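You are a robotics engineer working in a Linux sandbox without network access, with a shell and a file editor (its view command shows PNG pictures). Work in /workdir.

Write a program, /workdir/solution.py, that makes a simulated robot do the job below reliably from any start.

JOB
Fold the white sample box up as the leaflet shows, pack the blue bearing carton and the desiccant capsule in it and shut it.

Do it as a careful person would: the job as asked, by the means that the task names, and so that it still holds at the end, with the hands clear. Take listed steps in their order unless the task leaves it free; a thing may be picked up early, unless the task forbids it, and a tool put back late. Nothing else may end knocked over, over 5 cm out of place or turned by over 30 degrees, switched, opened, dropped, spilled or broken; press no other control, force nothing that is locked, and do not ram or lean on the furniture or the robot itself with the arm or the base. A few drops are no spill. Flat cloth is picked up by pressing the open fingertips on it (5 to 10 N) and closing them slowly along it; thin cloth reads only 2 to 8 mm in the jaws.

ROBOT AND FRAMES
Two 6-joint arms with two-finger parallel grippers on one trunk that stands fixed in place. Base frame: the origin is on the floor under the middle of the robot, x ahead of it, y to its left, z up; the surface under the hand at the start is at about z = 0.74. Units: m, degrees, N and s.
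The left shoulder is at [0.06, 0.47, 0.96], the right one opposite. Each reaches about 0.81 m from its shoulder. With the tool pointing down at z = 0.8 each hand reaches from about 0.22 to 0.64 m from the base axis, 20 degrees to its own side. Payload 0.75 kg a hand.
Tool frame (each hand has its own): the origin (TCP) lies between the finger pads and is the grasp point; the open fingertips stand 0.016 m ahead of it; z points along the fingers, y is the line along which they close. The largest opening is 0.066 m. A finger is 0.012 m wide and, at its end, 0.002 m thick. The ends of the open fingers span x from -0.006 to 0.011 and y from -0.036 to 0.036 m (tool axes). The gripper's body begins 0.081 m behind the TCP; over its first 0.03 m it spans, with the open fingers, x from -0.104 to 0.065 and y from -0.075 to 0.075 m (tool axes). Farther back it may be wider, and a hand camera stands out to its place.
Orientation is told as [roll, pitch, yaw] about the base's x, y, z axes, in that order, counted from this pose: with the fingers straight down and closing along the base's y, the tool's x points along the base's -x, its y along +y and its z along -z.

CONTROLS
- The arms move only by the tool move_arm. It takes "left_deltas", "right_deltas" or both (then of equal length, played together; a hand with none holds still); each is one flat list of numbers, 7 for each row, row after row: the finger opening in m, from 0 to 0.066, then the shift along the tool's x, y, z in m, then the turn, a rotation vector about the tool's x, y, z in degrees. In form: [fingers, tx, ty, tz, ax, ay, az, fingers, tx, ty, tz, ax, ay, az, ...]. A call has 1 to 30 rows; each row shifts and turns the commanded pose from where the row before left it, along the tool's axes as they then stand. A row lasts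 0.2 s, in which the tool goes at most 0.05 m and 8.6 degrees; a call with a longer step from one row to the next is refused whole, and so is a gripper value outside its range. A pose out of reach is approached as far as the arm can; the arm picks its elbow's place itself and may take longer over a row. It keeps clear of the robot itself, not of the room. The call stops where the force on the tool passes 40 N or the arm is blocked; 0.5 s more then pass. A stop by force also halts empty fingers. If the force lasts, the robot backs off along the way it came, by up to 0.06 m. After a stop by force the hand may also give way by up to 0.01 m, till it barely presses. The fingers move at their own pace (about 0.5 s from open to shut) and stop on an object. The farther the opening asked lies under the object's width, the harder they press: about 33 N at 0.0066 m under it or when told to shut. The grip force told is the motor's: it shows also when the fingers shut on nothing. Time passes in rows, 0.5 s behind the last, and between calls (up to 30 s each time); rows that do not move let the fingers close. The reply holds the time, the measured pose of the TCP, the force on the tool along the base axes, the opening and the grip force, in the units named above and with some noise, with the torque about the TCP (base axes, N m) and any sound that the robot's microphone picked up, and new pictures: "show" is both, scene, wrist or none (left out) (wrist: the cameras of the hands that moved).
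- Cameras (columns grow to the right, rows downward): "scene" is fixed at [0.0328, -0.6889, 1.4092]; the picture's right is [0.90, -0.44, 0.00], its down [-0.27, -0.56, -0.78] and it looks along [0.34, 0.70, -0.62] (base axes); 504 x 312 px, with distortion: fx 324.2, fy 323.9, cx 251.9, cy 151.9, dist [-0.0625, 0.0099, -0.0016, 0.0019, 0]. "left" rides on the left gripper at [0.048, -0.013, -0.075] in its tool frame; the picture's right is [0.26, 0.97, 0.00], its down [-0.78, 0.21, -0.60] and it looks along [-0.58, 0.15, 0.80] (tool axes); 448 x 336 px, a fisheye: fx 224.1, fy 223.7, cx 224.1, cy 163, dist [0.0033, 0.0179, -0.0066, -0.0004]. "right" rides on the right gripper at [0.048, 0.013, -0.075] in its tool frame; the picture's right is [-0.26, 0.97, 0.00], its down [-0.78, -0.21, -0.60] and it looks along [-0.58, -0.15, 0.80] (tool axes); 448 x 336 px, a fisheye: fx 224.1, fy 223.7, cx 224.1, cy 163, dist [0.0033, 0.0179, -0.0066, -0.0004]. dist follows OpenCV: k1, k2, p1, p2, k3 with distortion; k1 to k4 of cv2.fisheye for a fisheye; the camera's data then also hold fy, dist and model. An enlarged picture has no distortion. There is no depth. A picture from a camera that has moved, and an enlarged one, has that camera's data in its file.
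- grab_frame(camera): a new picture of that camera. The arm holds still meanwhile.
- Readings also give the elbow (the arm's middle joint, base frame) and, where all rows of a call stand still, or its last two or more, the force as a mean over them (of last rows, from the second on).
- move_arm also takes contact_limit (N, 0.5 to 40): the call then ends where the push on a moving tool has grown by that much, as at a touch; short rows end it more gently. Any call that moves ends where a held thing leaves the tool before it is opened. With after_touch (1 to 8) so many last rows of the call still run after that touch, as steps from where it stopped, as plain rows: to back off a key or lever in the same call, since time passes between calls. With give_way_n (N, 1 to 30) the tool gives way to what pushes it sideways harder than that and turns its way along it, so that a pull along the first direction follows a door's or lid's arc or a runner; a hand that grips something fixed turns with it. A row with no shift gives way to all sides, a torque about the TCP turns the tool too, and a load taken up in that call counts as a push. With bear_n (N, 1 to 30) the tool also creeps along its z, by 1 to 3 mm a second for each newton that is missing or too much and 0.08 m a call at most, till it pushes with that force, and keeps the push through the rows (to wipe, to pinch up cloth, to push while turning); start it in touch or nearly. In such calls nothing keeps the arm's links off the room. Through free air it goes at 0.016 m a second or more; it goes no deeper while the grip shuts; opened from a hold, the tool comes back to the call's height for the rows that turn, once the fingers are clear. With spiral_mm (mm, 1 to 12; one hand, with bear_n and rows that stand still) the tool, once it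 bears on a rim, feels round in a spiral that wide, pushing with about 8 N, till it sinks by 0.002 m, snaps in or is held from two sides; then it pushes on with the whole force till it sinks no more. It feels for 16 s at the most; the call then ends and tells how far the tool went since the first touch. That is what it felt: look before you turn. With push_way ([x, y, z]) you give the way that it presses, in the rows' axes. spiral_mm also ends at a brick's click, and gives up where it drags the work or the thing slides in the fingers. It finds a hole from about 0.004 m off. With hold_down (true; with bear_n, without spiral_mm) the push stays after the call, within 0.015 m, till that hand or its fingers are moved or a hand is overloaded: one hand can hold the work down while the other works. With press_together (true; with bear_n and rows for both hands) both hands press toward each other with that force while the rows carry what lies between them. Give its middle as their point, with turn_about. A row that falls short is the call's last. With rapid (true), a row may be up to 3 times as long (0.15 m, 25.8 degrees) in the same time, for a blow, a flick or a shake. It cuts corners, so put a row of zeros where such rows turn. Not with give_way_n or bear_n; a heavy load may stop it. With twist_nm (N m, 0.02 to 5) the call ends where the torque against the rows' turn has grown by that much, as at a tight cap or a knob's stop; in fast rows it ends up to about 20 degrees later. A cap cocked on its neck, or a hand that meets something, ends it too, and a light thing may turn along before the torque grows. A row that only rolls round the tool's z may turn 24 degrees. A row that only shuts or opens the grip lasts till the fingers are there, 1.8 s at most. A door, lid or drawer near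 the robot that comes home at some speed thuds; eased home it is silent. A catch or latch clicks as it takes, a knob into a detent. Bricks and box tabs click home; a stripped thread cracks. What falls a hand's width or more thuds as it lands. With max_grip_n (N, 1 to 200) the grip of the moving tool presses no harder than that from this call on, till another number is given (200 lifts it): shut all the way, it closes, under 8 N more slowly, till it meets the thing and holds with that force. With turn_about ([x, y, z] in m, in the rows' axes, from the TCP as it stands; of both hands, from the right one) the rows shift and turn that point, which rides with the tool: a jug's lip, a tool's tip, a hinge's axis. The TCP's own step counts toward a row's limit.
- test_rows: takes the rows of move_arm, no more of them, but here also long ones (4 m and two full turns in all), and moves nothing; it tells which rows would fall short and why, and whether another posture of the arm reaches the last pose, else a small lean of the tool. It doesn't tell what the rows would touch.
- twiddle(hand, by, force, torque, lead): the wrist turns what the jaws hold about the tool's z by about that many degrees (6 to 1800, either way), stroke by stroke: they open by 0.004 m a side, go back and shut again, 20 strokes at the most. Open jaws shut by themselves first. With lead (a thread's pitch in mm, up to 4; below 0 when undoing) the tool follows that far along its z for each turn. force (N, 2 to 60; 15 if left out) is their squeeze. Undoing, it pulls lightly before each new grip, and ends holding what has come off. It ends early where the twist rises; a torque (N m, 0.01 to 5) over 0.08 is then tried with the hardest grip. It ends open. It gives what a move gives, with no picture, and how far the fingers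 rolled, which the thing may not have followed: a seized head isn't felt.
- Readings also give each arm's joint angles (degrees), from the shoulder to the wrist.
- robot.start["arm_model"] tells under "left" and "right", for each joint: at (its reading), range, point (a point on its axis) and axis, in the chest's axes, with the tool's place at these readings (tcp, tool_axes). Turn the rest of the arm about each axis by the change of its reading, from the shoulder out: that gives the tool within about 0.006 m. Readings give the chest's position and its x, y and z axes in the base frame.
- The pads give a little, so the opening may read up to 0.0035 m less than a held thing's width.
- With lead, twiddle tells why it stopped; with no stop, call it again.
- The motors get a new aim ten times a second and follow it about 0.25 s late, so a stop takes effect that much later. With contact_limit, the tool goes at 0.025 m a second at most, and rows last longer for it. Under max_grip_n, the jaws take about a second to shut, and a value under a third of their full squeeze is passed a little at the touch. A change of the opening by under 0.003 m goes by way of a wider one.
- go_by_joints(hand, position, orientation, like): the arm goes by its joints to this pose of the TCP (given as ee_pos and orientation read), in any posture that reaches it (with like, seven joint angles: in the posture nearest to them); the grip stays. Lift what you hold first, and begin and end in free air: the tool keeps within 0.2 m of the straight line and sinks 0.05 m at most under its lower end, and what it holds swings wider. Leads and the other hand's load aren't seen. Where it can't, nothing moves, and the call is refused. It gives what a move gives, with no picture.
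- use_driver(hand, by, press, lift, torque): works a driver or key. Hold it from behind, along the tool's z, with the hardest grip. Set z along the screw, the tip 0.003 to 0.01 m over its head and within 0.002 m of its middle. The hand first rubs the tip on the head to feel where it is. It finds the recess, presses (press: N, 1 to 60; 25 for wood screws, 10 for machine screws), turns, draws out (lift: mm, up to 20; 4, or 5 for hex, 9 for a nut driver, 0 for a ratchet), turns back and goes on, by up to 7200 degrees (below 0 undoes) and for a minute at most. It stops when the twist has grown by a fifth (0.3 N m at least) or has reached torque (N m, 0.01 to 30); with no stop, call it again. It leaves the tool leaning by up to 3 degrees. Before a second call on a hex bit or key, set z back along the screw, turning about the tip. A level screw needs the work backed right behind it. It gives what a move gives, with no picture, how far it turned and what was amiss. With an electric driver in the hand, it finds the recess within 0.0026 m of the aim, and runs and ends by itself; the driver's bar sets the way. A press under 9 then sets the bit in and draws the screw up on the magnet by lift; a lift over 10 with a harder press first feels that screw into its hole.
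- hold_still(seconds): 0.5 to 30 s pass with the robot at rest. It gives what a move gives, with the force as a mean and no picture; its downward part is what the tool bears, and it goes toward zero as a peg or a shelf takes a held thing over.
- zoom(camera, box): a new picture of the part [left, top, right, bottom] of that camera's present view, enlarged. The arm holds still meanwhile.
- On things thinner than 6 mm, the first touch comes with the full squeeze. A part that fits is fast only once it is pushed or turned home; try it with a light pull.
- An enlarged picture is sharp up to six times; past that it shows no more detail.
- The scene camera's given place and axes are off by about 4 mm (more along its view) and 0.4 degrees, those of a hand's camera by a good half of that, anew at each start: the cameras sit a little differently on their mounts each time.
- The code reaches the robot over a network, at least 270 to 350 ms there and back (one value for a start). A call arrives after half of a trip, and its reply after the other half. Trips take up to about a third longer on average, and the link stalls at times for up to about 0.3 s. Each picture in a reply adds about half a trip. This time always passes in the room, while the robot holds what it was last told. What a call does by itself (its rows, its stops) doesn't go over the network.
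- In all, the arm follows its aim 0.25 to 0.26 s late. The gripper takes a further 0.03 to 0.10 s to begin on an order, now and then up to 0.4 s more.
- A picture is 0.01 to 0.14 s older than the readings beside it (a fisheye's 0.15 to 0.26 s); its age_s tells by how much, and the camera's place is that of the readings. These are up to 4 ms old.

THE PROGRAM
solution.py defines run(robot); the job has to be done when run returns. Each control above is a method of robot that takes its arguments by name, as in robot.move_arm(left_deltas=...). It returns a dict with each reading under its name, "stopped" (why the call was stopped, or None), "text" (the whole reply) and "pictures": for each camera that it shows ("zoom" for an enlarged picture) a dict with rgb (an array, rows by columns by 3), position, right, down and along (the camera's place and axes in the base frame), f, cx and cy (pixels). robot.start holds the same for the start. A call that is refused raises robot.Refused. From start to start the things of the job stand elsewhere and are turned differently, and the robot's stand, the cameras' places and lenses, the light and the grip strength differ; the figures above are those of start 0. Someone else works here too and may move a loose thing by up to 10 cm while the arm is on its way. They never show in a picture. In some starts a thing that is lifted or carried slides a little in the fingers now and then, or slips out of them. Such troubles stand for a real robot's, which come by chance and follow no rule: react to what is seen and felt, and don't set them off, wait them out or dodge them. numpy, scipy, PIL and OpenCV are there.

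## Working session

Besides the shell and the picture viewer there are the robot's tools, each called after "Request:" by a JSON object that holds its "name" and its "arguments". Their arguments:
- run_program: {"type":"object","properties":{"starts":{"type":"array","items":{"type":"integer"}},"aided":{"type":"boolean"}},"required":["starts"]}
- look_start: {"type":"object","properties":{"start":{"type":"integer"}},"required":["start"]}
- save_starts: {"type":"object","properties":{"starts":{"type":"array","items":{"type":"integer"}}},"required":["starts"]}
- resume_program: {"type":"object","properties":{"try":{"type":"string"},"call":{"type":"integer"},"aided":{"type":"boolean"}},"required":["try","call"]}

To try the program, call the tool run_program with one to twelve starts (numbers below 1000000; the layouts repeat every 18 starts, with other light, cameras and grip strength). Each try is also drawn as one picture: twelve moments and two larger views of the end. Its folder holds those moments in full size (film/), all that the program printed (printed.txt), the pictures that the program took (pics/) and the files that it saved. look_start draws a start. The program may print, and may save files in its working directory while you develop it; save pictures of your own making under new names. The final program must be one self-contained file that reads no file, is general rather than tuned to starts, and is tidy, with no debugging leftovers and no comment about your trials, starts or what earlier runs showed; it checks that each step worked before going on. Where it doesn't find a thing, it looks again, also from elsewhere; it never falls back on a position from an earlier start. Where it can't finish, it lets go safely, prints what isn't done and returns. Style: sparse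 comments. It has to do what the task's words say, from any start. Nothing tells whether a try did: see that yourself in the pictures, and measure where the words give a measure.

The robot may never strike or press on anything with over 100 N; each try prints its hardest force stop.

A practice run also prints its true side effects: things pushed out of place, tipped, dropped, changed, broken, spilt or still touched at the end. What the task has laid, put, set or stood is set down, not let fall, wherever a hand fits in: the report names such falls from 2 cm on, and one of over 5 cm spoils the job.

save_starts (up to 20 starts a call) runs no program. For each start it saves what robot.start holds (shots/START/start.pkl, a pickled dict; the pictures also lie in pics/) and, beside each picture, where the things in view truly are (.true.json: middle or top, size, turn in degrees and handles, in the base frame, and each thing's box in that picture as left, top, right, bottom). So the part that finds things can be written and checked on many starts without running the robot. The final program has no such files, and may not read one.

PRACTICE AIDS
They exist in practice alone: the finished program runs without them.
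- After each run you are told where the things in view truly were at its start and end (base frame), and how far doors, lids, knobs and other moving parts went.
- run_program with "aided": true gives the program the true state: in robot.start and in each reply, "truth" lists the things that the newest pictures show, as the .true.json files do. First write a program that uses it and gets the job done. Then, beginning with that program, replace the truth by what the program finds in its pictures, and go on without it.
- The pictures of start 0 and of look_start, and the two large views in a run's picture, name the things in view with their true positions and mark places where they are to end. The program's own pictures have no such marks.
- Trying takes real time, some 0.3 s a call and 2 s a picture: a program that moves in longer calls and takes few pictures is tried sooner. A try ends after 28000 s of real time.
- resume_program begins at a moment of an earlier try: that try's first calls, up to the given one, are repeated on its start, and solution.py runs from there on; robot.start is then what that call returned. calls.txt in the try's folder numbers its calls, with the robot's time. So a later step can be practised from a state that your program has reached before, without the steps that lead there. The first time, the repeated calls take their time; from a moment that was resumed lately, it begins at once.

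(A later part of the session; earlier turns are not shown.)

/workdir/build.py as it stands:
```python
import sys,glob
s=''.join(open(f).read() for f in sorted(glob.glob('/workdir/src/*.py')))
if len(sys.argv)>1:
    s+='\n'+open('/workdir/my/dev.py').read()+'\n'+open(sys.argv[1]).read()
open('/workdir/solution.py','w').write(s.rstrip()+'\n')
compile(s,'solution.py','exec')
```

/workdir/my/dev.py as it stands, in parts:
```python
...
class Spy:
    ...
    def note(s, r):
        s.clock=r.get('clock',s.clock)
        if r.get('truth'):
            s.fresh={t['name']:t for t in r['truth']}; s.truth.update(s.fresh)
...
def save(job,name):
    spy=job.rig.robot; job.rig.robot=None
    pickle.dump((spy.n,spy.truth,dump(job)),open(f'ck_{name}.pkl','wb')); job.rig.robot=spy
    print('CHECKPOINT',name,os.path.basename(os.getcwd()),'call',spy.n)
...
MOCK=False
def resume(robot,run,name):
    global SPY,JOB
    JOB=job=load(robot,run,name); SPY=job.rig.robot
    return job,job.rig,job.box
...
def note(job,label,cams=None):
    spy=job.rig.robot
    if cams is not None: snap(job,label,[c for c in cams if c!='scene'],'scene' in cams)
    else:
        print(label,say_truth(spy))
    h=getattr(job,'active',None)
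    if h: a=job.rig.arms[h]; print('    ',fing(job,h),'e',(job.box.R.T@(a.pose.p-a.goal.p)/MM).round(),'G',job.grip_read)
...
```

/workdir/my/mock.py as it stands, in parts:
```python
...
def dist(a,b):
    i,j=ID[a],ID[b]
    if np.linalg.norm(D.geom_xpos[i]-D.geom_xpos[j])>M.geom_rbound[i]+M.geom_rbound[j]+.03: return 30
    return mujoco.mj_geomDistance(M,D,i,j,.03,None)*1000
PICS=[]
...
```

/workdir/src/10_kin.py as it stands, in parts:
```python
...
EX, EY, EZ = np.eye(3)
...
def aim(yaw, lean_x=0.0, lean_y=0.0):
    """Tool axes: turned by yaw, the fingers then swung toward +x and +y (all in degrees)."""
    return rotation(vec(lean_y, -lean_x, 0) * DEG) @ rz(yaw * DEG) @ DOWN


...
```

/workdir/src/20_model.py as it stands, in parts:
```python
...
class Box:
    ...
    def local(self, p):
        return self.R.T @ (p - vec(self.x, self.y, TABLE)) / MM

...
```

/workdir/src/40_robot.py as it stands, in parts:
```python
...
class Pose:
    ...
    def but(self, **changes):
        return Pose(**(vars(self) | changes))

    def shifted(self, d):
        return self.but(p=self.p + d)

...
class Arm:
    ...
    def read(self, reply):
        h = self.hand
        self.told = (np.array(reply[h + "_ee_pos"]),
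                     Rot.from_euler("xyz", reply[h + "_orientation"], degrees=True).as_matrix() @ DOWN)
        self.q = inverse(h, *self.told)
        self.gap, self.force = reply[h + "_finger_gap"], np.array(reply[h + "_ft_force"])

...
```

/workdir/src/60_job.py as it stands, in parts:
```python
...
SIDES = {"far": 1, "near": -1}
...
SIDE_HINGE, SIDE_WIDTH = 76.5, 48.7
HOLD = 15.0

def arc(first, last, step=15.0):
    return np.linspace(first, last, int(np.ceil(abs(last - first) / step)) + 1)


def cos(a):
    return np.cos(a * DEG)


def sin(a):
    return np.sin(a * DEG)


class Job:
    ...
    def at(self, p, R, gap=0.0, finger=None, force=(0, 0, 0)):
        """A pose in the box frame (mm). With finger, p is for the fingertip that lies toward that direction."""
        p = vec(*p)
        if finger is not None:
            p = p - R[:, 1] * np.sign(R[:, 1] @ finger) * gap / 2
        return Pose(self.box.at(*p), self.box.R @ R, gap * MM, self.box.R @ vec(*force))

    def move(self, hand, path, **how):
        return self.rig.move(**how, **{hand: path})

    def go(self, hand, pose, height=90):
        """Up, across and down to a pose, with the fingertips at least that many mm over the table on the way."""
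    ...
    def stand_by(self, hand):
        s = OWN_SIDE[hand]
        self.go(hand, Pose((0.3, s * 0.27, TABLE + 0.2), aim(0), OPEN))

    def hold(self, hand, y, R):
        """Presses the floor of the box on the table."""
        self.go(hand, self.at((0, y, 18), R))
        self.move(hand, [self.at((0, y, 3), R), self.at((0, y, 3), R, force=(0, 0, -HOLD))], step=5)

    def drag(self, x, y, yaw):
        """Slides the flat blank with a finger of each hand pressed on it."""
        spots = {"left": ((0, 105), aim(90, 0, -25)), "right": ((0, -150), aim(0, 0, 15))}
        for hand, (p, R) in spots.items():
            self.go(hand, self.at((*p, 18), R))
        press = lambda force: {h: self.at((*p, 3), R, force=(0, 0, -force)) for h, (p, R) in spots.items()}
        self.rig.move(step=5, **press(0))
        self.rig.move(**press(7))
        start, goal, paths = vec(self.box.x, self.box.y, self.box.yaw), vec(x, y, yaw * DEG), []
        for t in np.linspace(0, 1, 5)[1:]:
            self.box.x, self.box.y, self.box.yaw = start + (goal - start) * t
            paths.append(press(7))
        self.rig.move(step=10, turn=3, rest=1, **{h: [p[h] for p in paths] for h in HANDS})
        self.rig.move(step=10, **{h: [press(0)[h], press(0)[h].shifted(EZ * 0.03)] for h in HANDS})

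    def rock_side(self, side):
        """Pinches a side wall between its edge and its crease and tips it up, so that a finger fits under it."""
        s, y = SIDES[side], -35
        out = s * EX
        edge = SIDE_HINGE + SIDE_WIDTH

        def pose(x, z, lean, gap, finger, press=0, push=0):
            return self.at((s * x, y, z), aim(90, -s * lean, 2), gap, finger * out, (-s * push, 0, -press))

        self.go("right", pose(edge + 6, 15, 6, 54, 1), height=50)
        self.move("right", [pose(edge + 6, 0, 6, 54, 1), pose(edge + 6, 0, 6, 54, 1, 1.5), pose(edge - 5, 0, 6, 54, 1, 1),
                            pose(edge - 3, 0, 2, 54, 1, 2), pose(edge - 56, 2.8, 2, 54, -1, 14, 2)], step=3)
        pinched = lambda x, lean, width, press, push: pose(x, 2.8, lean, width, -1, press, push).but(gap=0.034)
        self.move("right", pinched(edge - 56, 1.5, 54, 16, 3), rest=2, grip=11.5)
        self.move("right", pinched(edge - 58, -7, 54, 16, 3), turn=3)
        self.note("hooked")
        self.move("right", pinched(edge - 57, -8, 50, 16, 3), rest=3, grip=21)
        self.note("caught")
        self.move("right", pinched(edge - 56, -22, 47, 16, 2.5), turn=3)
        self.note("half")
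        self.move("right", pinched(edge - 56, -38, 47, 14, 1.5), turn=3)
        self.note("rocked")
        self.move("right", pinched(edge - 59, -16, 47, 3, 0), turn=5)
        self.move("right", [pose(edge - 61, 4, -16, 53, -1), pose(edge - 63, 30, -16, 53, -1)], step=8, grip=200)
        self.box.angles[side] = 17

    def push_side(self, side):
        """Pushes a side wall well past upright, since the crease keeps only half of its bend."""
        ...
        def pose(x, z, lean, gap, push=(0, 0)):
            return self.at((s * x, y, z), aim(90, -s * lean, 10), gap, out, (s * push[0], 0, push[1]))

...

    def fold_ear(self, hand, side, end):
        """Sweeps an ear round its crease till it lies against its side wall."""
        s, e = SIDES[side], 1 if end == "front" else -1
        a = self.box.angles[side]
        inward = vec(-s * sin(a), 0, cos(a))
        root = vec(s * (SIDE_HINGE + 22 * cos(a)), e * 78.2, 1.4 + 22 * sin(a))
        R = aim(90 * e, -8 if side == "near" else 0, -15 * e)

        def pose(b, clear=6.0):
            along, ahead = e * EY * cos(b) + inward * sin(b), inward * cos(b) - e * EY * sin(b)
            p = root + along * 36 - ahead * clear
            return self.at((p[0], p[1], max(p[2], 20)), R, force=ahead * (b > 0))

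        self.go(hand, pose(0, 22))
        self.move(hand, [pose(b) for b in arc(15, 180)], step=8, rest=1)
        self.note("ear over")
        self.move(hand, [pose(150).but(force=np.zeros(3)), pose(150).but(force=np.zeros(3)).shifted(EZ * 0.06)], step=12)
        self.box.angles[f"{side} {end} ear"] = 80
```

Request:
{"name": "resume_program", "arguments": {"try": "031_start17", "call": 29, "aided": true}}

```text
start 17: the program ran to its end; ended at 219 s after 80 calls; force stops 0; side effects: none; picture: runs/034_start17/film.png
truly, at the start (base frame, m): white sample box middle [0.396, 0.01, 0.741], turned -165.0 degrees; blue bearing carton middle [0.44, 0.274, 0.75], turned 77.0 degrees; white sample box inside top [0.397, 0.008, 0.743], turned -165.0 degrees; desiccant capsule middle [0.388, 0.353, 0.75], turned 138.0 degrees; white sample box right side middle [0.299, -0.017, 0.741], turned to -0.0 degrees (shut 90.0, open 0.0); white sample box right back ear middle [0.327, -0.119, 0.741], turned to 0.0 degrees (shut 90.0, open 0.0); white sample box right front ear middle [0.27, 0.087, 0.741], turned to -0.0 degrees (shut 90.0, open 0.0); white sample box inner wall middle [0.354, 0.166, 0.741], turned to 0.0 degrees (shut 90.0, open 0.0); white sample box back wall middle [0.424, -0.093, 0.741], turned to -0.0 degrees (shut 90.0, open 0.0); white sample box wall top middle [0.361, 0.139, 0.741], turned to -0.0 degrees (shut 90.0, open 0.0); white sample box front wall middle [0.368, 0.112, 0.741], turned to -0.0 degrees (shut 90.0, open 0.0); white sample box right lid wing middle [0.364, -0.217, 0.741], turned to 0.0 degrees (shut 90.0, open 0.0); white sample box left side middle [0.494, 0.036, 0.741], turned to -0.0 degrees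 (shut 90.0, open 0.0); white sample box left front ear middle [0.465, 0.14, 0.741], turned to -0.0 degrees (shut 90.0, open 0.0); white sample box lid middle [0.451, -0.19, 0.741], turned to 0.0 degrees (shut 90.0, open 0.0); white sample box left back ear middle [0.521, -0.066, 0.741], turned to 0.0 degrees (shut 90.0, open 0.0)
truly, at the end (base frame, m): white sample box middle [0.353, -0.058, 0.741], turned 171.0 degrees; blue bearing carton middle [0.44, 0.274, 0.75], turned 77.0 degrees; white sample box inside top [0.352, -0.06, 0.743], turned 171.0 degrees; desiccant capsule middle [0.388, 0.353, 0.75], turned 138.0 degrees; white sample box left side middle [0.453, -0.074, 0.742], turned to 0.1 degrees (shut 90.0, open 0.0); white sample box left back ear middle [0.437, -0.178, 0.742], turned to 0.3 degrees (shut 90.0, open 0.0); white sample box back wall middle [0.337, -0.163, 0.741], turned to 0.0 degrees (shut 90.0, open 0.0); white sample box left front ear middle [0.469, 0.033, 0.742], turned to 0.6 degrees (shut 90.0, open 0.0); white sample box left lid wing middle [0.411, -0.28, 0.742], turned to 0.2 degrees (shut 90.0, open 0.0); white sample box front wall middle [0.369, 0.047, 0.742], turned to 0.1 degrees (shut 90.0, open 0.0); white sample box lid middle [0.321, -0.263, 0.741], turned to -0.0 degrees (shut 90.0, open 0.0); white sample box wall top middle [0.373, 0.074, 0.742], turned to -0.1 degrees (shut 90.0, open 0.0); white sample box right side middle [0.253, -0.043, 0.742], turned to 0.2 degrees (shut 90.0, open 0.0); white sample box right back ear middle [0.237, -0.148, 0.742], turned to 0.4 degrees (shut 90.0, open 0.0); white sample box inner wall middle [0.377, 0.102, 0.742], turned to -0.1 degrees (shut 90.0, open 0.0); white sample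 box right lid wing middle [0.231, -0.253, 0.742], turned to 0.4 degrees (shut 90.0, open 0.0)
truly, parts that move: white sample box right side turns from 90 (shut) to 0 (open) degrees: -0 at the start, -0 to 0.2 on the way, 0.2 at the end; white sample box right back ear turns from 90 (shut) to 0 (open) degrees: 0 at the start, 0 to 0.4 on the way, 0.4 at the end; white sample box right front ear turns from 90 (shut) to 0 (open) degrees: -0 at the start, -0 to 0.4 on the way, 0.4 at the end; white sample box inner wall turns from 90 (shut) to 0 (open) degrees: 0 at the start, -0.1 to 0 on the way, -0.1 at the end; white sample box back wall turns from 90 (shut) to 0 (open) degrees: -0 at the start, -0 to 0.3 on the way, 0 at the end; white sample box wall top turns from 90 (shut) to 0 (open) degrees: -0 at the start, -0.1 to 1.3 on the way, -0.1 at the end; white sample box front wall turns from 90 (shut) to 0 (open) degrees: -0 at the start, -0 to 0.8 on the way, 0.1 at the end; white sample box right lid wing turns from 90 (shut) to 0 (open) degrees: 0 at the start, 0 to 0.4 on the way, 0.4 at the end
{} 0.394 0.1> 8.3 g52.7 G9 | 0.9 g33.5 G0 | 0.9 g33.4 G0 | 0.9 g33.4 G0
{} 0.389 0.9> 8.9 g53.1 G11 | 0.9 g33.7 G0 | 0.9 g33.6 G0 | 0.9 g33.5 G0
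{'grip': 15, 'grip2': 15} 0.384 0.9> 7.9 g48.2 G14 | 8.5 g47.7 G14 | 8.5 g47.7 G14 | 8.5 g47.8 G14
{'grip2': 16} 0.380 0.3> 8.3 g52.3 G11 | 8.8 g52.2 G14 | 8.8 g52.2 G13 | 8.8 g51.8 G14
{'ly': -2} 0.378 0.2> 8.1 g52.6 G11 | 0.1 g34.8 G0 | 0.1 g33.0 G0 | 0.1 g33.0 G0
{'ly': 0, 'yaw': 5} 0.371 0.1> 8.4 g51.9 G10 | 0.8 g33.9 G0 | 0.8 g33.9 G0 | 0.8 g33.7 G0
{'press': 22} 0.367 0.8> 8.2 g53.0 G10 | 8.9 g52.6 G18 | 9.0 g52.6 G18 | 8.9 g52.5 G17
{'yaw': -180, 'ly': -2} 0.366 0.4> 8.0 g52.7 G12 | 0.9 g33.9 G0 | 0.9 g33.7 G0 | 0.9 g33.9 G0
{'yaw': -180, 'ly': -2} 0.364 0.8> 7.9 g53.1 G10 | 0.8 g33.5 G0 | 0.8 g33.2 G0 | 0.8 g33.2 G0
{'yaw': -180, 'ly': 2} 0.362 0.8> 8.5 g53.1 G9 | 0.4 g37.9 G0 | 0.1 g32.9 G0 | 0.1 g32.9 G0
```

```bash
cd /workdir; python3 - <<'E'
s=open('src/60_job.py').read()
a=s.index('        self.go("right", pose(edge + 6, 15, 6, 54, 1), height=50)'); b=s.index('        self.box.angles[side] = 17')
s=s[:a]+'''        press = 21 if side == "far" else 15
        self.go("right", pose(edge + 6, 15, 6, 53, 1), height=50)
        self.move("right", [pose(edge + 6, 0, 6, 53, 1), pose(edge + 6, 0, 6, 53, 1, 1.5), pose(edge - 5, 0, 6, 53, 1, 1),
                            pose(edge - 3, 0, 2, 53, 1, 2), pose(edge - 55, 2.8, 2, 53, -1, press, 2)], step=3)
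        pinched = lambda x, lean, width, press, push: pose(x, 2.8, lean, width, -1, press, push).but(gap=0.034)
        self.move("right", pinched(edge - 55, 1.5, 53, press, 3), rest=2, grip=11.5)
        self.move("right", pinched(edge - 57, -7, 53, press, 3), turn=3)
        self.note("hooked")
        self.move("right", pinched(edge - 56, -20, 50, press, 3), turn=3, grip=15)
        self.note("half")
        self.move("right", pinched(edge - 55, -35, 47, press - 3, 1.5), turn=3)
        self.note("rocked")
        self.move("right", pinched(edge - 58, -14, 47, 10, 0), turn=5)
        self.move("right", [pose(edge - 60, 4, -14, 53, -1), pose(edge - 62, 30, -14, 53, -1)], step=8, grip=200)
'''+s[b:]
open('src/60_job.py','w').write(s)
E
cat > my/e2.py <<'E'
def experiment(robot):
    job,rig,box=resume(robot,'031','drag'); job.look()
    job.rock_side('far'); job.note('free'); job.look()
    save(job,'rock')
    job.push_side('far'); job.note('done',['scene']); job.look()
    job.stand_by('left')
    job.rock_side('near'); job.note('free'); job.look()
    save(job,'rock2')
E
python3 build.py my/e2.py; LIM=3 LX=.6 python3 my/mock.py 17 | tail -15 | cut -c1-150
```

```text
CHECKPOINT rock mock call 37
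  ! _mv:846<rock_side:671 plate=0(r:rail w:plate)
  ! _mv:846<rock_side:674 plate=0(r:rail w:plate)
CHECKPOINT rock2 mock call 53
clock 63
```

Request:
{"name": "resume_program", "arguments": {"try": "031_start17", "call": 29, "aided": true}}

```text
start 17: the program ran to its end; ended at 125 s after 25 calls; force stops 0; side effects: none; picture: runs/035_start17/film.png
truly, at the start (base frame, m): white sample box middle [0.396, 0.01, 0.741], turned -165.0 degrees; blue bearing carton middle [0.44, 0.274, 0.75], turned 77.0 degrees; white sample box inside top [0.397, 0.008, 0.743], turned -165.0 degrees; desiccant capsule middle [0.388, 0.353, 0.75], turned 138.0 degrees; white sample box right side middle [0.299, -0.017, 0.741], turned to -0.0 degrees (shut 90.0, open 0.0); white sample box right back ear middle [0.327, -0.119, 0.741], turned to 0.0 degrees (shut 90.0, open 0.0); white sample box right front ear middle [0.27, 0.087, 0.741], turned to -0.0 degrees (shut 90.0, open 0.0); white sample box inner wall middle [0.354, 0.166, 0.741], turned to 0.0 degrees (shut 90.0, open 0.0); white sample box back wall middle [0.424, -0.093, 0.741], turned to -0.0 degrees (shut 90.0, open 0.0); white sample box wall top middle [0.361, 0.139, 0.741], turned to -0.0 degrees (shut 90.0, open 0.0); white sample box front wall middle [0.368, 0.112, 0.741], turned to -0.0 degrees (shut 90.0, open 0.0); white sample box right lid wing middle [0.364, -0.217, 0.741], turned to 0.0 degrees (shut 90.0, open 0.0); white sample box left side middle [0.494, 0.036, 0.741], turned to -0.0 degrees (shut 90.0, open 0.0); white sample box left front ear middle [0.465, 0.14, 0.741], turned to -0.0 degrees (shut 90.0, open 0.0); white sample box lid middle [0.451, -0.19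, 0.741], turned to 0.0 degrees (shut 90.0, open 0.0); white sample box left back ear middle [0.521, -0.066, 0.741], turned to 0.0 degrees (shut 90.0, open 0.0)
truly, at the end (base frame, m): white sample box middle [0.393, -0.097, 0.741], turned 179.0 degrees; blue bearing carton middle [0.44, 0.274, 0.75], turned 77.0 degrees; white sample box inside top [0.393, -0.099, 0.743], turned 179.0 degrees; desiccant capsule middle [0.388, 0.353, 0.75], turned 138.0 degrees; white sample box right side middle [0.292, -0.094, 0.747], turned to 11.9 degrees (shut 90.0, open 0.0); white sample box right back ear middle [0.29, -0.2, 0.747], turned to 0.0 degrees (shut 90.0, open 0.0); white sample box back wall middle [0.39, -0.203, 0.741], turned to 0.0 degrees (shut 90.0, open 0.0); white sample box right front ear middle [0.295, 0.013, 0.747], turned to 0.1 degrees (shut 90.0, open 0.0); white sample box front wall middle [0.396, 0.009, 0.742], turned to 0.3 degrees (shut 90.0, open 0.0); white sample box right lid wing middle [0.297, -0.305, 0.742], turned to 0.4 degrees (shut 90.0, open 0.0); white sample box wall top middle [0.396, 0.037, 0.742], turned to 0.8 degrees (shut 90.0, open 0.0); white sample box left side middle [0.494, -0.099, 0.742], turned to 0.2 degrees (shut 90.0, open 0.0); white sample box lid middle [0.388, -0.304, 0.741], turned to -0.0 degrees (shut 90.0, open 0.0); white sample box left back ear middle [0.491, -0.205, 0.742], turned to 0.2 degrees (shut 90.0, open 0.0); white sample box inner wall middle [0.397, 0.065, 0.742], turned to -0.0 degrees (shut 90.0, open 0.0); white sample box left front ear middle [0.497, 0.008, 0.742], turned to 0.3 degrees (shut 90.0, open 0.0)
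truly, parts that move: white sample box right side turns from 90 (shut) to 0 (open) degrees: -0 at the start, -0 to 34 on the way, 11.9 at the end; white sample box right back ear turns from 90 (shut) to 0 (open) degrees: 0 at the start, 0 to 0 on the way, 0 at the end; white sample box right front ear turns from 90 (shut) to 0 (open) degrees: -0 at the start, -0 to 0.1 on the way, 0.1 at the end; white sample box inner wall turns from 90 (shut) to 0 (open) degrees: 0 at the start, 0 to 0 on the way, -0 at the end; white sample box back wall turns from 90 (shut) to 0 (open) degrees: -0 at the start, -0 to 0.3 on the way, 0 at the end; white sample box wall top turns from 90 (shut) to 0 (open) degrees: -0 at the start, -0 to 1.3 on the way, 0.8 at the end; white sample box front wall turns from 90 (shut) to 0 (open) degrees: -0 at the start, -0 to 0.4 on the way, 0.3 at the end; white sample box right lid wing turns from 90 (shut) to 0 (open) degrees: 0 at the start, 0 to 0.4 on the way, 0.4 at the end
hooked [33|74s] box 0.385 -0.098 z0.741 -1.5 tilt0 T=1 far=8
     r+[ 64.8 -38.2   2.2] -[116.7 -39.7   6.8] lean[5.1 2.1] g52.1 F[18.  7. 19.] e [-4. -4. -2.] G 10.1
half [34|76s] box 0.384 -0.098 z0.741 -1.7 tilt0 T=1
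     r+[ 63.8 -38.6   2.2] -[ 96.9 -40.2  12. ] lean[16.5  1.6] g34.5 F[10.  5. 23.] e [-12.  -4.  -4.] G 0.0
rocked [35|78s] box 0.385 -0.098 z0.741 -1.7 tilt0 T=1
     r+[ 65.  -38.5   2.8] -[ 92.4 -40.5  20.1] lean[32.3  1.3] g32.5 F[-1. -1. 23.] e [-11.  -4.  -5.] G 0.1
free [37|82s] box 0.385 -0.096 z0.741 -1.5 tilt0 T=1
     r+[ 64.1 -34.7  27.6] -[115.7 -35.1  40.3] lean[13.8  2.2] g53.1 F[12. 11. -7.] e [ 1.  0. -2.] G 0.0
CHECKPOINT rock 035_start17 call 37
under [41|93s] box 0.384 -0.096 z0.741 -2.3 tilt0 T=1 far=2
     r+[ 61.5 -36.   11.1] -[124.4 -35.5   2. ] lean[-8.1 10.2] g63.6 F[22. 11. -6.] e [ 0. -0. -1.] G 3.7
lifted [42|96s] box 0.382 -0.097 z0.741 -3.4 tilt0 T=1
     r+[ 31.7 -25.1  37.3] -[ 92.  -23.4  21.8] lean[-14.5  10. ] g62.3 F[12.  8. -6.] e [-17.  11.  -3.] G 0.0
over [43|99s] box 0.382 -0.097 z0.741 -3.4 tilt0 T=1
     r+[ 11.2 -33.1  29.4] -[ 40.  -32.2  20.9] lean[-16.5   9.2] g30.1 F[15. 10. -7.] e [-9.  3. -5.] G 0.1
done [45|102s] box 0.382 -0.097 z0.741 -3.4 tilt0 T=1
     r+[ 80.2 -36.7  70. ] -[109.8 -36.4  64.6] lean[-10.4   9.7] g30.1 F[15. 10. -4.] e [-0. -1. -5.] G 0.1
hooked [50|117s] box 0.386 -0.096 z0.741 -2.3 tilt0 T=1 near=8
     r+[-118.6  -35.6    7. ] -[-66.8 -33.8   2.2] lean[-5.3  1.4] g52.1 F[-12.  -8.  20.] e [ 2.  0. -1.] G 9.6
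half [51|119s] box 0.388 -0.095 z0.741 -1.1 tilt0 T=1 near=21
     r+[-113.5  -36.4   17.4] -[-64.2 -33.8   2.6] lean[-16.8   0.1] g51.5 F[-15.  -8.  25.] e [ 4.  0. -1.] G 12.5
rocked [52|121s] box 0.388 -0.095 z0.741 -1.1 tilt0 T=1 near=34
     r+[-108.4  -36.1   27.2] -[-69.1 -33.6   3.1] lean[-31.5  -0.9] g46.2 F[-14.  -9.  26.] e [ 1.  0. -1.] G 14.9
free [54|125s] box 0.393 -0.097 z0.741 -1.1 tilt0 near=12
     r+[-114.4  -34.8   42.2] -[-63.2 -34.4  29.7] lean[-13.8   2. ] g52.7 F[-1. -1. -9.] e [ 0.  0. -0.] G 0.1
CHECKPOINT rock2 035_start17 call 54
```

```bash
cd /workdir
cp src/60_job.py my/old_rock.py; python3 - <<'E'
s=open('src/60_job.py').read()
a=s.index('    def rock_side(self, side):'); b=s.index('    def fold_ear(')
s=s[:a]+'''    def raise_side(self, side):
        """Hooks a side wall by its edge and pushes it well past upright: a crease keeps only half of its bend."""
        s, y = SIDES[side], -5
        out = s * EX

        def pose(x, z, lean, push=0.0, lift=0.0, gap=66, away=1):
            return self.at((s * x, y, z), aim(-90, -s * lean, away), gap, out, (-s * push, 0, lift))

        def on_edge(a, below, push):
            return pose(SIDE_HINGE + SIDE_WIDTH * cos(a) - below * 0.2, SIDE_WIDTH * sin(a) - below, 6, push, min(a / 6, 2))

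        def on_face(a, push):
            return pose(SIDE_HINGE + 37 * cos(a) + 1.4 * sin(a), 1.4 + 37 * sin(a) - 1.4 * cos(a), 12,
                        push * sin(a), push * cos(a), 30, 10)

        def brace(push):
            return self.at((-s * 58, 25, 3), aim(0, 0, -35), force=(s * push, 0, -HOLD))

        edge = SIDE_HINGE + SIDE_WIDTH
        self.go("right", pose(edge + 6, 15, 6), height=60)
        self.hold("left", brace(0))
        self.move("right", [pose(edge + 6, 0, 6), pose(edge + 6, 0, 6, 0, -1.5), pose(edge, 0, 6, 3, -1.5)], step=5)
        self.note("touch")
        self.rig.move(right=[pose(edge, 0, 6, 4, -6), pose(edge, 0, 6, 9, -6)], left=[brace(0), brace(5)], rest=1)
        self.note("pushed")
        self.move("right", [on_edge(0, 0, 9), on_edge(12, 0, 9)], step=3)
        self.note("12")
        self.move("right", [on_edge(35, 1, 7)], step=4)
        self.note("35")
        self.rig.move(right=[on_edge(55, 6, 5), on_edge(72, 11, 4)], left=brace(2), step=5)
        self.note("72")
        self.rig.move(right=[on_face(a, 3) for a in arc(85, 138)], left=brace(0), step=6)
        self.note("over")
        self.move("right", [on_face(a, 0) for a in arc(120, 60, 20)] + [pose(edge - 15, 70, 10, gap=30)], step=12)
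        self.box.angles[side] = 70

'''+s[b:]
a=s.index('    def hold(self'); b=s.index('    def drag(')
s=s[:a]+'''    def hold(self, hand, pose):
        """Comes down on the box with shut fingers and presses it on the table."""
        touch = pose.but(force=np.zeros(3))
        self.go(hand, touch.shifted(EZ * 0.015))
        self.move(hand, [touch, pose], step=5)

'''+s[b:]
s=s.replace("HOLD = 15.0","HOLD = 18.0")
open('src/60_job.py','w').write(s)
E
cat > my/e2.py <<'E'
def experiment(robot):
    job,rig,box=resume(robot,'031','drag'); job.look()
    job.drag(0.34,-0.07,0); job.stand_by('left'); job.look(); save(job,'drag')
    job.raise_side('far'); job.note('free',['scene']); job.look()
    save(job,'far')
    if MOCK:
        box.x=.368; job.stand_by('left'); job.raise_side('near')
E
python3 build.py my/e2.py; LIM=10 LX=.4925 python3 my/mock.py 17 | tail -25 | cut -c1-150
```

```text
CHECKPOINT drag mock call 36
  ! _mv:834<raise_side:682 leaflet=0(r:f+ w:leaflet)
  ! _mv:834<raise_side:686 leaflet=0(r:rail w:leaflet)
  ! _mv:834<raise_side:688 leaflet=0(r:rail w:leaflet)
  ! _mv:834<raise_side:694 leaflet=0(r:rail w:leaflet)
CHECKPOINT far mock call 46
  ! _mv:834<go:634<raise_side:680 plate=10(r:rail w:plate)
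  ! _mv:834<go:634<hold:643<raise_side:681 leaflet=3(l:bracket w:leaflet)
  ! _mv:834<hold:644<raise_side:681 leaflet=-4(l:bracket w:leaflet) box=5(l:rail b:far front ear)
  ! _mv:834<raise_side:682 plate=0(r:f- w:plate)
  ! raise_side:684 plate=0(r:rail w:plate) leaflet=-4(l:bracket w:leaflet) box=5(l:rail b:far front ear)
  ! _mv:834<raise_side:686 plate=10(r:rail w:plate)
  ! raise_side:690 leaflet=-4(l:bracket w:leaflet) box=0(l:rail b:far front ear)
  ! raise_side:692 leaflet=-4(l:bracket w:leaflet) box=5(l:rail b:far front ear)
clock 76
```

```bash
cd /workdir; sed -i 's/    return mujoco.mj_geomDistance(M,D,i,j,.03,None)\*1000/    d=mujoco.mj_geomDistance(M,D,i,j,.03,None)*1000\n    return 30 if d==0 else d/' my/mock.py; LIM=10 LX=.4925 python3 my/mock.py 17 | tail -25 | cut -c1-150
```

```text
CHECKPOINT drag mock call 36
CHECKPOINT far mock call 46
  ! _mv:834<go:634<raise_side:680 plate=10(r:rail w:plate)
  ! _mv:834<go:634<hold:643<raise_side:681 leaflet=3(l:bracket w:leaflet)
  ! _mv:834<hold:644<raise_side:681 leaflet=-4(l:bracket w:leaflet) box=5(l:rail b:far front ear)
  ! _mv:834<raise_side:682 plate=4(r:rail w:plate)
  ! raise_side:684 plate=10(r:rail w:plate) leaflet=-4(l:bracket w:leaflet) box=5(l:rail b:far front ear)
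  ! _mv:834<raise_side:686 plate=10(r:rail w:plate)
  ! raise_side:690 leaflet=-4(l:bracket w:leaflet) box=5(l:rail b:far front ear)
  ! raise_side:692 leaflet=-4(l:bracket w:leaflet) box=5(l:rail b:far front ear)
clock 76
```

Request:
{"name": "resume_program", "arguments": {"try": "031_start17", "call": 29, "aided": true}}

```text
start 17: the program ran to its end; ended at 109 s after 18 calls; force stops 0; side effects: sample box is still touched; picture: runs/036_start17/film.png
truly, at the start (base frame, m): white sample box middle [0.396, 0.01, 0.741], turned -165.0 degrees; blue bearing carton middle [0.44, 0.274, 0.75], turned 77.0 degrees; white sample box inside top [0.397, 0.008, 0.743], turned -165.0 degrees; desiccant capsule middle [0.388, 0.353, 0.75], turned 138.0 degrees; white sample box right side middle [0.299, -0.017, 0.741], turned to -0.0 degrees (shut 90.0, open 0.0); white sample box right back ear middle [0.327, -0.119, 0.741], turned to 0.0 degrees (shut 90.0, open 0.0); white sample box right front ear middle [0.27, 0.087, 0.741], turned to -0.0 degrees (shut 90.0, open 0.0); white sample box inner wall middle [0.354, 0.166, 0.741], turned to 0.0 degrees (shut 90.0, open 0.0); white sample box back wall middle [0.424, -0.093, 0.741], turned to -0.0 degrees (shut 90.0, open 0.0); white sample box wall top middle [0.361, 0.139, 0.741], turned to -0.0 degrees (shut 90.0, open 0.0); white sample box front wall middle [0.368, 0.112, 0.741], turned to -0.0 degrees (shut 90.0, open 0.0); white sample box right lid wing middle [0.364, -0.217, 0.741], turned to 0.0 degrees (shut 90.0, open 0.0); white sample box left side middle [0.494, 0.036, 0.741], turned to -0.0 degrees (shut 90.0, open 0.0); white sample box left front ear middle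 [0.465, 0.14, 0.741], turned to -0.0 degrees (shut 90.0, open 0.0); white sample box lid middle [0.451, -0.19, 0.741], turned to 0.0 degrees (shut 90.0, open 0.0); white sample box left back ear middle [0.521, -0.066, 0.741], turned to 0.0 degrees (shut 90.0, open 0.0)
truly, at the end (base frame, m): white sample box middle [0.351, -0.074, 0.741], turned 179.0 degrees; blue bearing carton middle [0.44, 0.274, 0.75], turned 77.0 degrees; white sample box inside top [0.351, -0.076, 0.743], turned 179.0 degrees; desiccant capsule middle [0.388, 0.353, 0.75], turned 138.0 degrees; white sample box right side middle [0.25, -0.072, 0.742], turned to 0.2 degrees (shut 90.0, open 0.0); white sample box left side middle [0.452, -0.077, 0.744], turned to 6.1 degrees (shut 90.0, open 0.0); white sample box right front ear middle [0.253, 0.036, 0.742], turned to 0.1 degrees (shut 90.0, open 0.0); white sample box front wall middle [0.354, 0.032, 0.742], turned to 0.1 degrees (shut 90.0, open 0.0); white sample box wall top middle [0.354, 0.06, 0.742], turned to 1.1 degrees (shut 90.0, open 0.0); white sample box left back ear middle [0.45, -0.182, 0.744], turned to 0.1 degrees (shut 90.0, open 0.0); white sample box inner wall middle [0.355, 0.088, 0.742], turned to -0.0 degrees (shut 90.0, open 0.0); white sample box left front ear middle [0.455, 0.031, 0.744], turned to 0.1 degrees (shut 90.0, open 0.0); white sample box right back ear middle [0.248, -0.177, 0.742], turned to 0.1 degrees (shut 90.0, open 0.0); white sample box back wall middle [0.349, -0.18, 0.741], turned to 0.1 degrees (shut 90.0, open 0.0); white sample box left lid wing middle [0.437, -0.287, 0.742], turned to 0.2 degrees (shut 90.0, open 0.0); white sample box lid middle [0.346, -0.281, 0.742], turned to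 -0.1 degrees (shut 90.0, open 0.0)
truly, parts that move: white sample box right side turns from 90 (shut) to 0 (open) degrees: -0 at the start, -0 to 0.2 on the way, 0.2 at the end; white sample box right back ear turns from 90 (shut) to 0 (open) degrees: 0 at the start, 0 to 0.1 on the way, 0.1 at the end; white sample box right front ear turns from 90 (shut) to 0 (open) degrees: -0 at the start, -0 to 0.1 on the way, 0.1 at the end; white sample box inner wall turns from 90 (shut) to 0 (open) degrees: 0 at the start, 0 to 0 on the way, -0 at the end; white sample box back wall turns from 90 (shut) to 0 (open) degrees: -0 at the start, -0.1 to 0.1 on the way, 0.1 at the end; white sample box wall top turns from 90 (shut) to 0 (open) degrees: -0 at the start, -0 to 1.3 on the way, 1.1 at the end; white sample box front wall turns from 90 (shut) to 0 (open) degrees: -0 at the start, -0.1 to 0.1 on the way, 0.1 at the end; white sample box right lid wing turns from 90 (shut) to 0 (open) degrees: 0 at the start, 0 to 0.4 on the way, 0.4 at the end
CHECKPOINT drag 036_start17 call 36
touch [40|95s] box 0.353 -0.073 z0.741 0.0 tilt0 T=1
     r+[126.1  -5.2  -0.1] -[60.4 -3.9  7.2] lean[-6.3  1.3] g66.1 F[21. 14. -4.] e [1. 0. 0.] G 0.1
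pushed [41|96s] box 0.352 -0.073 z0.741 -1.1 tilt0 T=1
     r+[124.9  -7.6  -0.1] -[59.3 -5.5  8.9] lean[-7.7  2.2] g66.2 F[19.  1. -2.] e [-0. -2.  1.] G 0.1
12 [42|98s] box 0.351 -0.074 z0.741 -1.1 tilt0 T=1 far=13
     r+[123.   -9.1  10.9] -[57.7 -5.9 21.1] lean[-8.7  2.5] g66.2 F[30.  8. -8.] e [-1. -2.  2.] G 0.1
35 [43|100s] box 0.351 -0.074 z0.741 -1.1 tilt0 T=1 far=6
     r+[74.  23.1 23.5] -[ 9.1 21.2 35.9] lean[-10.9   1.9] g66.1 F[16. 16. -6.] e [-42.  27.  -1.] G 0.0
72 [44|102s] box 0.351 -0.074 z0.741 -1.1 tilt0 T=1 far=6
     r+[67.5 11.8 34.1] -[ 2.2 11.1 44.2] lean[-8.8  2. ] g66.1 F[15. 14. -5.] e [-22.  16.   0.] G 0.0
over [45|105s] box 0.351 -0.074 z0.741 -1.1 tilt0 T=1 far=6
     r+[40.6 -1.6 21.4] -[11.5 -2.4 28.1] lean[-13.    9.2] g29.9 F[13. 12. -7.] e [-9.  3. -6.] G 0.0
free [47|108s] box 0.351 -0.074 z0.741 -1.1 tilt0 T=1 far=6
     r+[113.   -4.7  70.8] -[83.5 -4.4 75.9] lean[-9.7  0.9] g29.9 F[-14. -12.  -0.] e [3. 0. 1.] G 0.1
CHECKPOINT far 036_start17 call 47
```

```bash
cd /workdir; python3 - <<'E'
s=open('src/60_job.py').read()
a=s.index('        def brace(push):'); b=s.index('        self.rig.move(right=[on_face(a, 3)')
s=s[:a]+'''        def brace(push):
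            return self.at((-s * 50, 25, 3), aim(0 if s > 0 else -180, 0, -32), force=(s * push, 0, -HOLD))

        edge = SIDE_HINGE + SIDE_WIDTH
        self.go("right", pose(edge + 6, 15, 6), height=60)
        self.hold("left", brace(0))
        for attempt in range(4):
            press, below = (10, 0) if attempt == 0 else (3, 3)
            self.move("right", [pose(edge + 6, 0, 6), pose(edge + 6, 0, 6, 0, -1.5), pose(edge, 0, 6, 3, -1.5)], step=5)
            self.rig.move(right=[pose(edge, 0, 6, 4, -press), pose(edge, 0, 6, 10, -press), on_edge(5, below, 10),
                                 on_edge(22, below, 9), on_edge(38, below + 1, 6)],
                          left=[brace(0), brace(5)], step=3)
            self.note("38")
            if s * self.box.local(self.rig.right.pose.p - self.rig.right.goal.p + self.box.at(0, 0, 0))[0] > -13:
                break
            self.rig.move(right=[on_edge(38, -5, 0), pose(edge + 8, 35, 6)], left=brace(0), step=10)
        self.rig.move(right=[on_edge(55, 7, 5), on_edge(72, 11, 4)], left=brace(2), step=5)
        self.note("72")
'''+s[b:]
open('src/60_job.py','w').write(s)
E
cat > my/e2.py <<'E'
def experiment(robot):
    job,rig,box=resume(robot,'036','drag'); job.look()
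    job.raise_side('far'); job.note('free',['scene']); job.look()
    save(job,'far')
E
python3 build.py my/e2.py; LIM=10 LX=.4925 python3 my/mock.py 17 | tail -25 | cut -c1-150
```

```text
  ! _mv:836<go:634<raise_side:680 leaflet=5(r:rail w:leaflet)
  ! _mv:836<raise_side:684 leaflet=-1(r:rail w:leaflet)
  ! raise_side:685 leaflet=4(r:rail w:leaflet)
CHECKPOINT far mock call 44
clock 26
```

Request:
{"name": "resume_program", "arguments": {"try": "036_start17", "call": 36, "aided": true}}

```text
start 17: the program ran to its end; ended at 116 s after 12 calls; force stops 0; side effects: sample box is still touched; picture: runs/037_start17/film.png
truly, at the start (base frame, m): white sample box middle [0.396, 0.01, 0.741], turned -165.0 degrees; blue bearing carton middle [0.44, 0.274, 0.75], turned 77.0 degrees; white sample box inside top [0.397, 0.008, 0.743], turned -165.0 degrees; desiccant capsule middle [0.388, 0.353, 0.75], turned 138.0 degrees; white sample box right side middle [0.299, -0.017, 0.741], turned to -0.0 degrees (shut 90.0, open 0.0); white sample box right back ear middle [0.327, -0.119, 0.741], turned to 0.0 degrees (shut 90.0, open 0.0); white sample box right front ear middle [0.27, 0.087, 0.741], turned to -0.0 degrees (shut 90.0, open 0.0); white sample box inner wall middle [0.354, 0.166, 0.741], turned to 0.0 degrees (shut 90.0, open 0.0); white sample box back wall middle [0.424, -0.093, 0.741], turned to -0.0 degrees (shut 90.0, open 0.0); white sample box wall top middle [0.361, 0.139, 0.741], turned to -0.0 degrees (shut 90.0, open 0.0); white sample box front wall middle [0.368, 0.112, 0.741], turned to -0.0 degrees (shut 90.0, open 0.0); white sample box right lid wing middle [0.364, -0.217, 0.741], turned to 0.0 degrees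 (shut 90.0, open 0.0); white sample box left side middle [0.494, 0.036, 0.741], turned to -0.0 degrees (shut 90.0, open 0.0); white sample box left front ear middle [0.465, 0.14, 0.741], turned to -0.0 degrees (shut 90.0, open 0.0); white sample box lid middle [0.451, -0.19, 0.741], turned to 0.0 degrees (shut 90.0, open 0.0); white sample box left back ear middle [0.521, -0.066, 0.741], turned to 0.0 degrees (shut 90.0, open 0.0)
truly, at the end (base frame, m): white sample box middle [0.349, -0.075, 0.741], turned 178.0 degrees; blue bearing carton middle [0.44, 0.274, 0.75], turned 77.0 degrees; white sample box inside top [0.349, -0.076, 0.743], turned 178.0 degrees; desiccant capsule middle [0.388, 0.353, 0.75], turned 138.0 degrees; white sample box right side middle [0.248, -0.07, 0.742], turned to 0.2 degrees (shut 90.0, open 0.0); white sample box left side middle [0.435, -0.078, 0.764], turned to 68.5 degrees (shut 90.0, open 0.0); white sample box front wall middle [0.354, 0.032, 0.741], turned to 0.0 degrees (shut 90.0, open 0.0); white sample box right front ear middle [0.253, 0.037, 0.742], turned to 0.1 degrees (shut 90.0, open 0.0); white sample box wall top middle [0.355, 0.059, 0.742], turned to 1.1 degrees (shut 90.0, open 0.0); white sample box left back ear middle [0.43, -0.184, 0.764], turned to -0.6 degrees (shut 90.0, open 0.0); white sample box left front ear middle [0.44, 0.029, 0.764], turned to -0.6 degrees (shut 90.0, open 0.0); white sample box inner wall middle [0.356, 0.087, 0.742], turned to -0.0 degrees (shut 90.0, open 0.0); white sample box back wall middle [0.345, -0.181, 0.742], turned to 0.1 degrees (shut 90.0, open 0.0); white sample box right back ear middle [0.244, -0.176, 0.742], turned to 0.1 degrees (shut 90.0, open 0.0);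 white sample box left lid wing middle [0.431, -0.289, 0.742], turned to 0.2 degrees (shut 90.0, open 0.0); white sample box lid middle [0.34, -0.282, 0.742], turned to -0.1 degrees (shut 90.0, open 0.0)
truly, parts that move: white sample box right side turns from 90 (shut) to 0 (open) degrees: -0 at the start, -0 to 0.2 on the way, 0.2 at the end; white sample box right back ear turns from 90 (shut) to 0 (open) degrees: 0 at the start, 0 to 0.1 on the way, 0.1 at the end; white sample box right front ear turns from 90 (shut) to 0 (open) degrees: -0 at the start, -0 to 0.1 on the way, 0.1 at the end; white sample box inner wall turns from 90 (shut) to 0 (open) degrees: 0 at the start, 0 to 0 on the way, -0 at the end; white sample box back wall turns from 90 (shut) to 0 (open) degrees: -0 at the start, -0.1 to 0.1 on the way, 0.1 at the end; white sample box wall top turns from 90 (shut) to 0 (open) degrees: -0 at the start, -0 to 1.3 on the way, 1.1 at the end; white sample box front wall turns from 90 (shut) to 0 (open) degrees: -0 at the start, -0.1 to -0 on the way, 0 at the end; white sample box right lid wing turns from 90 (shut) to 0 (open) degrees: 0 at the start, 0 to 0.4 on the way, 0.4 at the end
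38 [41|99s] box 0.350 -0.075 z0.741 -2.3 tilt0 T=1 far=6
     r+[75.7 18.9 24.5] -[11.  16.9 36.6] lean[-10.6   1.8] g65.9 F[16. 16. -5.] e [-39.  23.  -2.] G 0.0
38 [44|107s] box 0.349 -0.075 z0.741 -2.3 tilt0 T=1 far=45
     r+[109.   -5.3  29.3] -[43.9 -2.6 39.3] lean[-8.7  2.7] g65.9 F[22. 10. -3.] e [-5.  1.  5.] G 0.2
72 [45|109s] box 0.349 -0.075 z0.741 -2.3 tilt0 T=1 far=81
     r+[81.1  0.1 35.3] -[15.9  1.5 44.6] lean[-8.1  2.2] g65.9 F[18. 12. -4.] e [-8.  6.  1.] G 0.2
over [46|112s] box 0.349 -0.075 z0.741 -2.3 tilt0 T=1 far=134
     r+[50.5 -4.1 28.2] -[20.5 -4.6 34.6] lean[-12.1  10.2] g30.7 F[16. 11. -1.] e [0. 1. 1.] G 0.2
free [48|115s] box 0.349 -0.075 z0.741 -2.3 tilt0 T=1 far=68
     r+[111.9  -6.6  68.8] -[82.4 -6.3 74. ] lean[-10.    1.2] g30.0 F[-17. -14.  -0.] e [ 2. -1. -1.] G 0.0
CHECKPOINT far 037_start17 call 48
```

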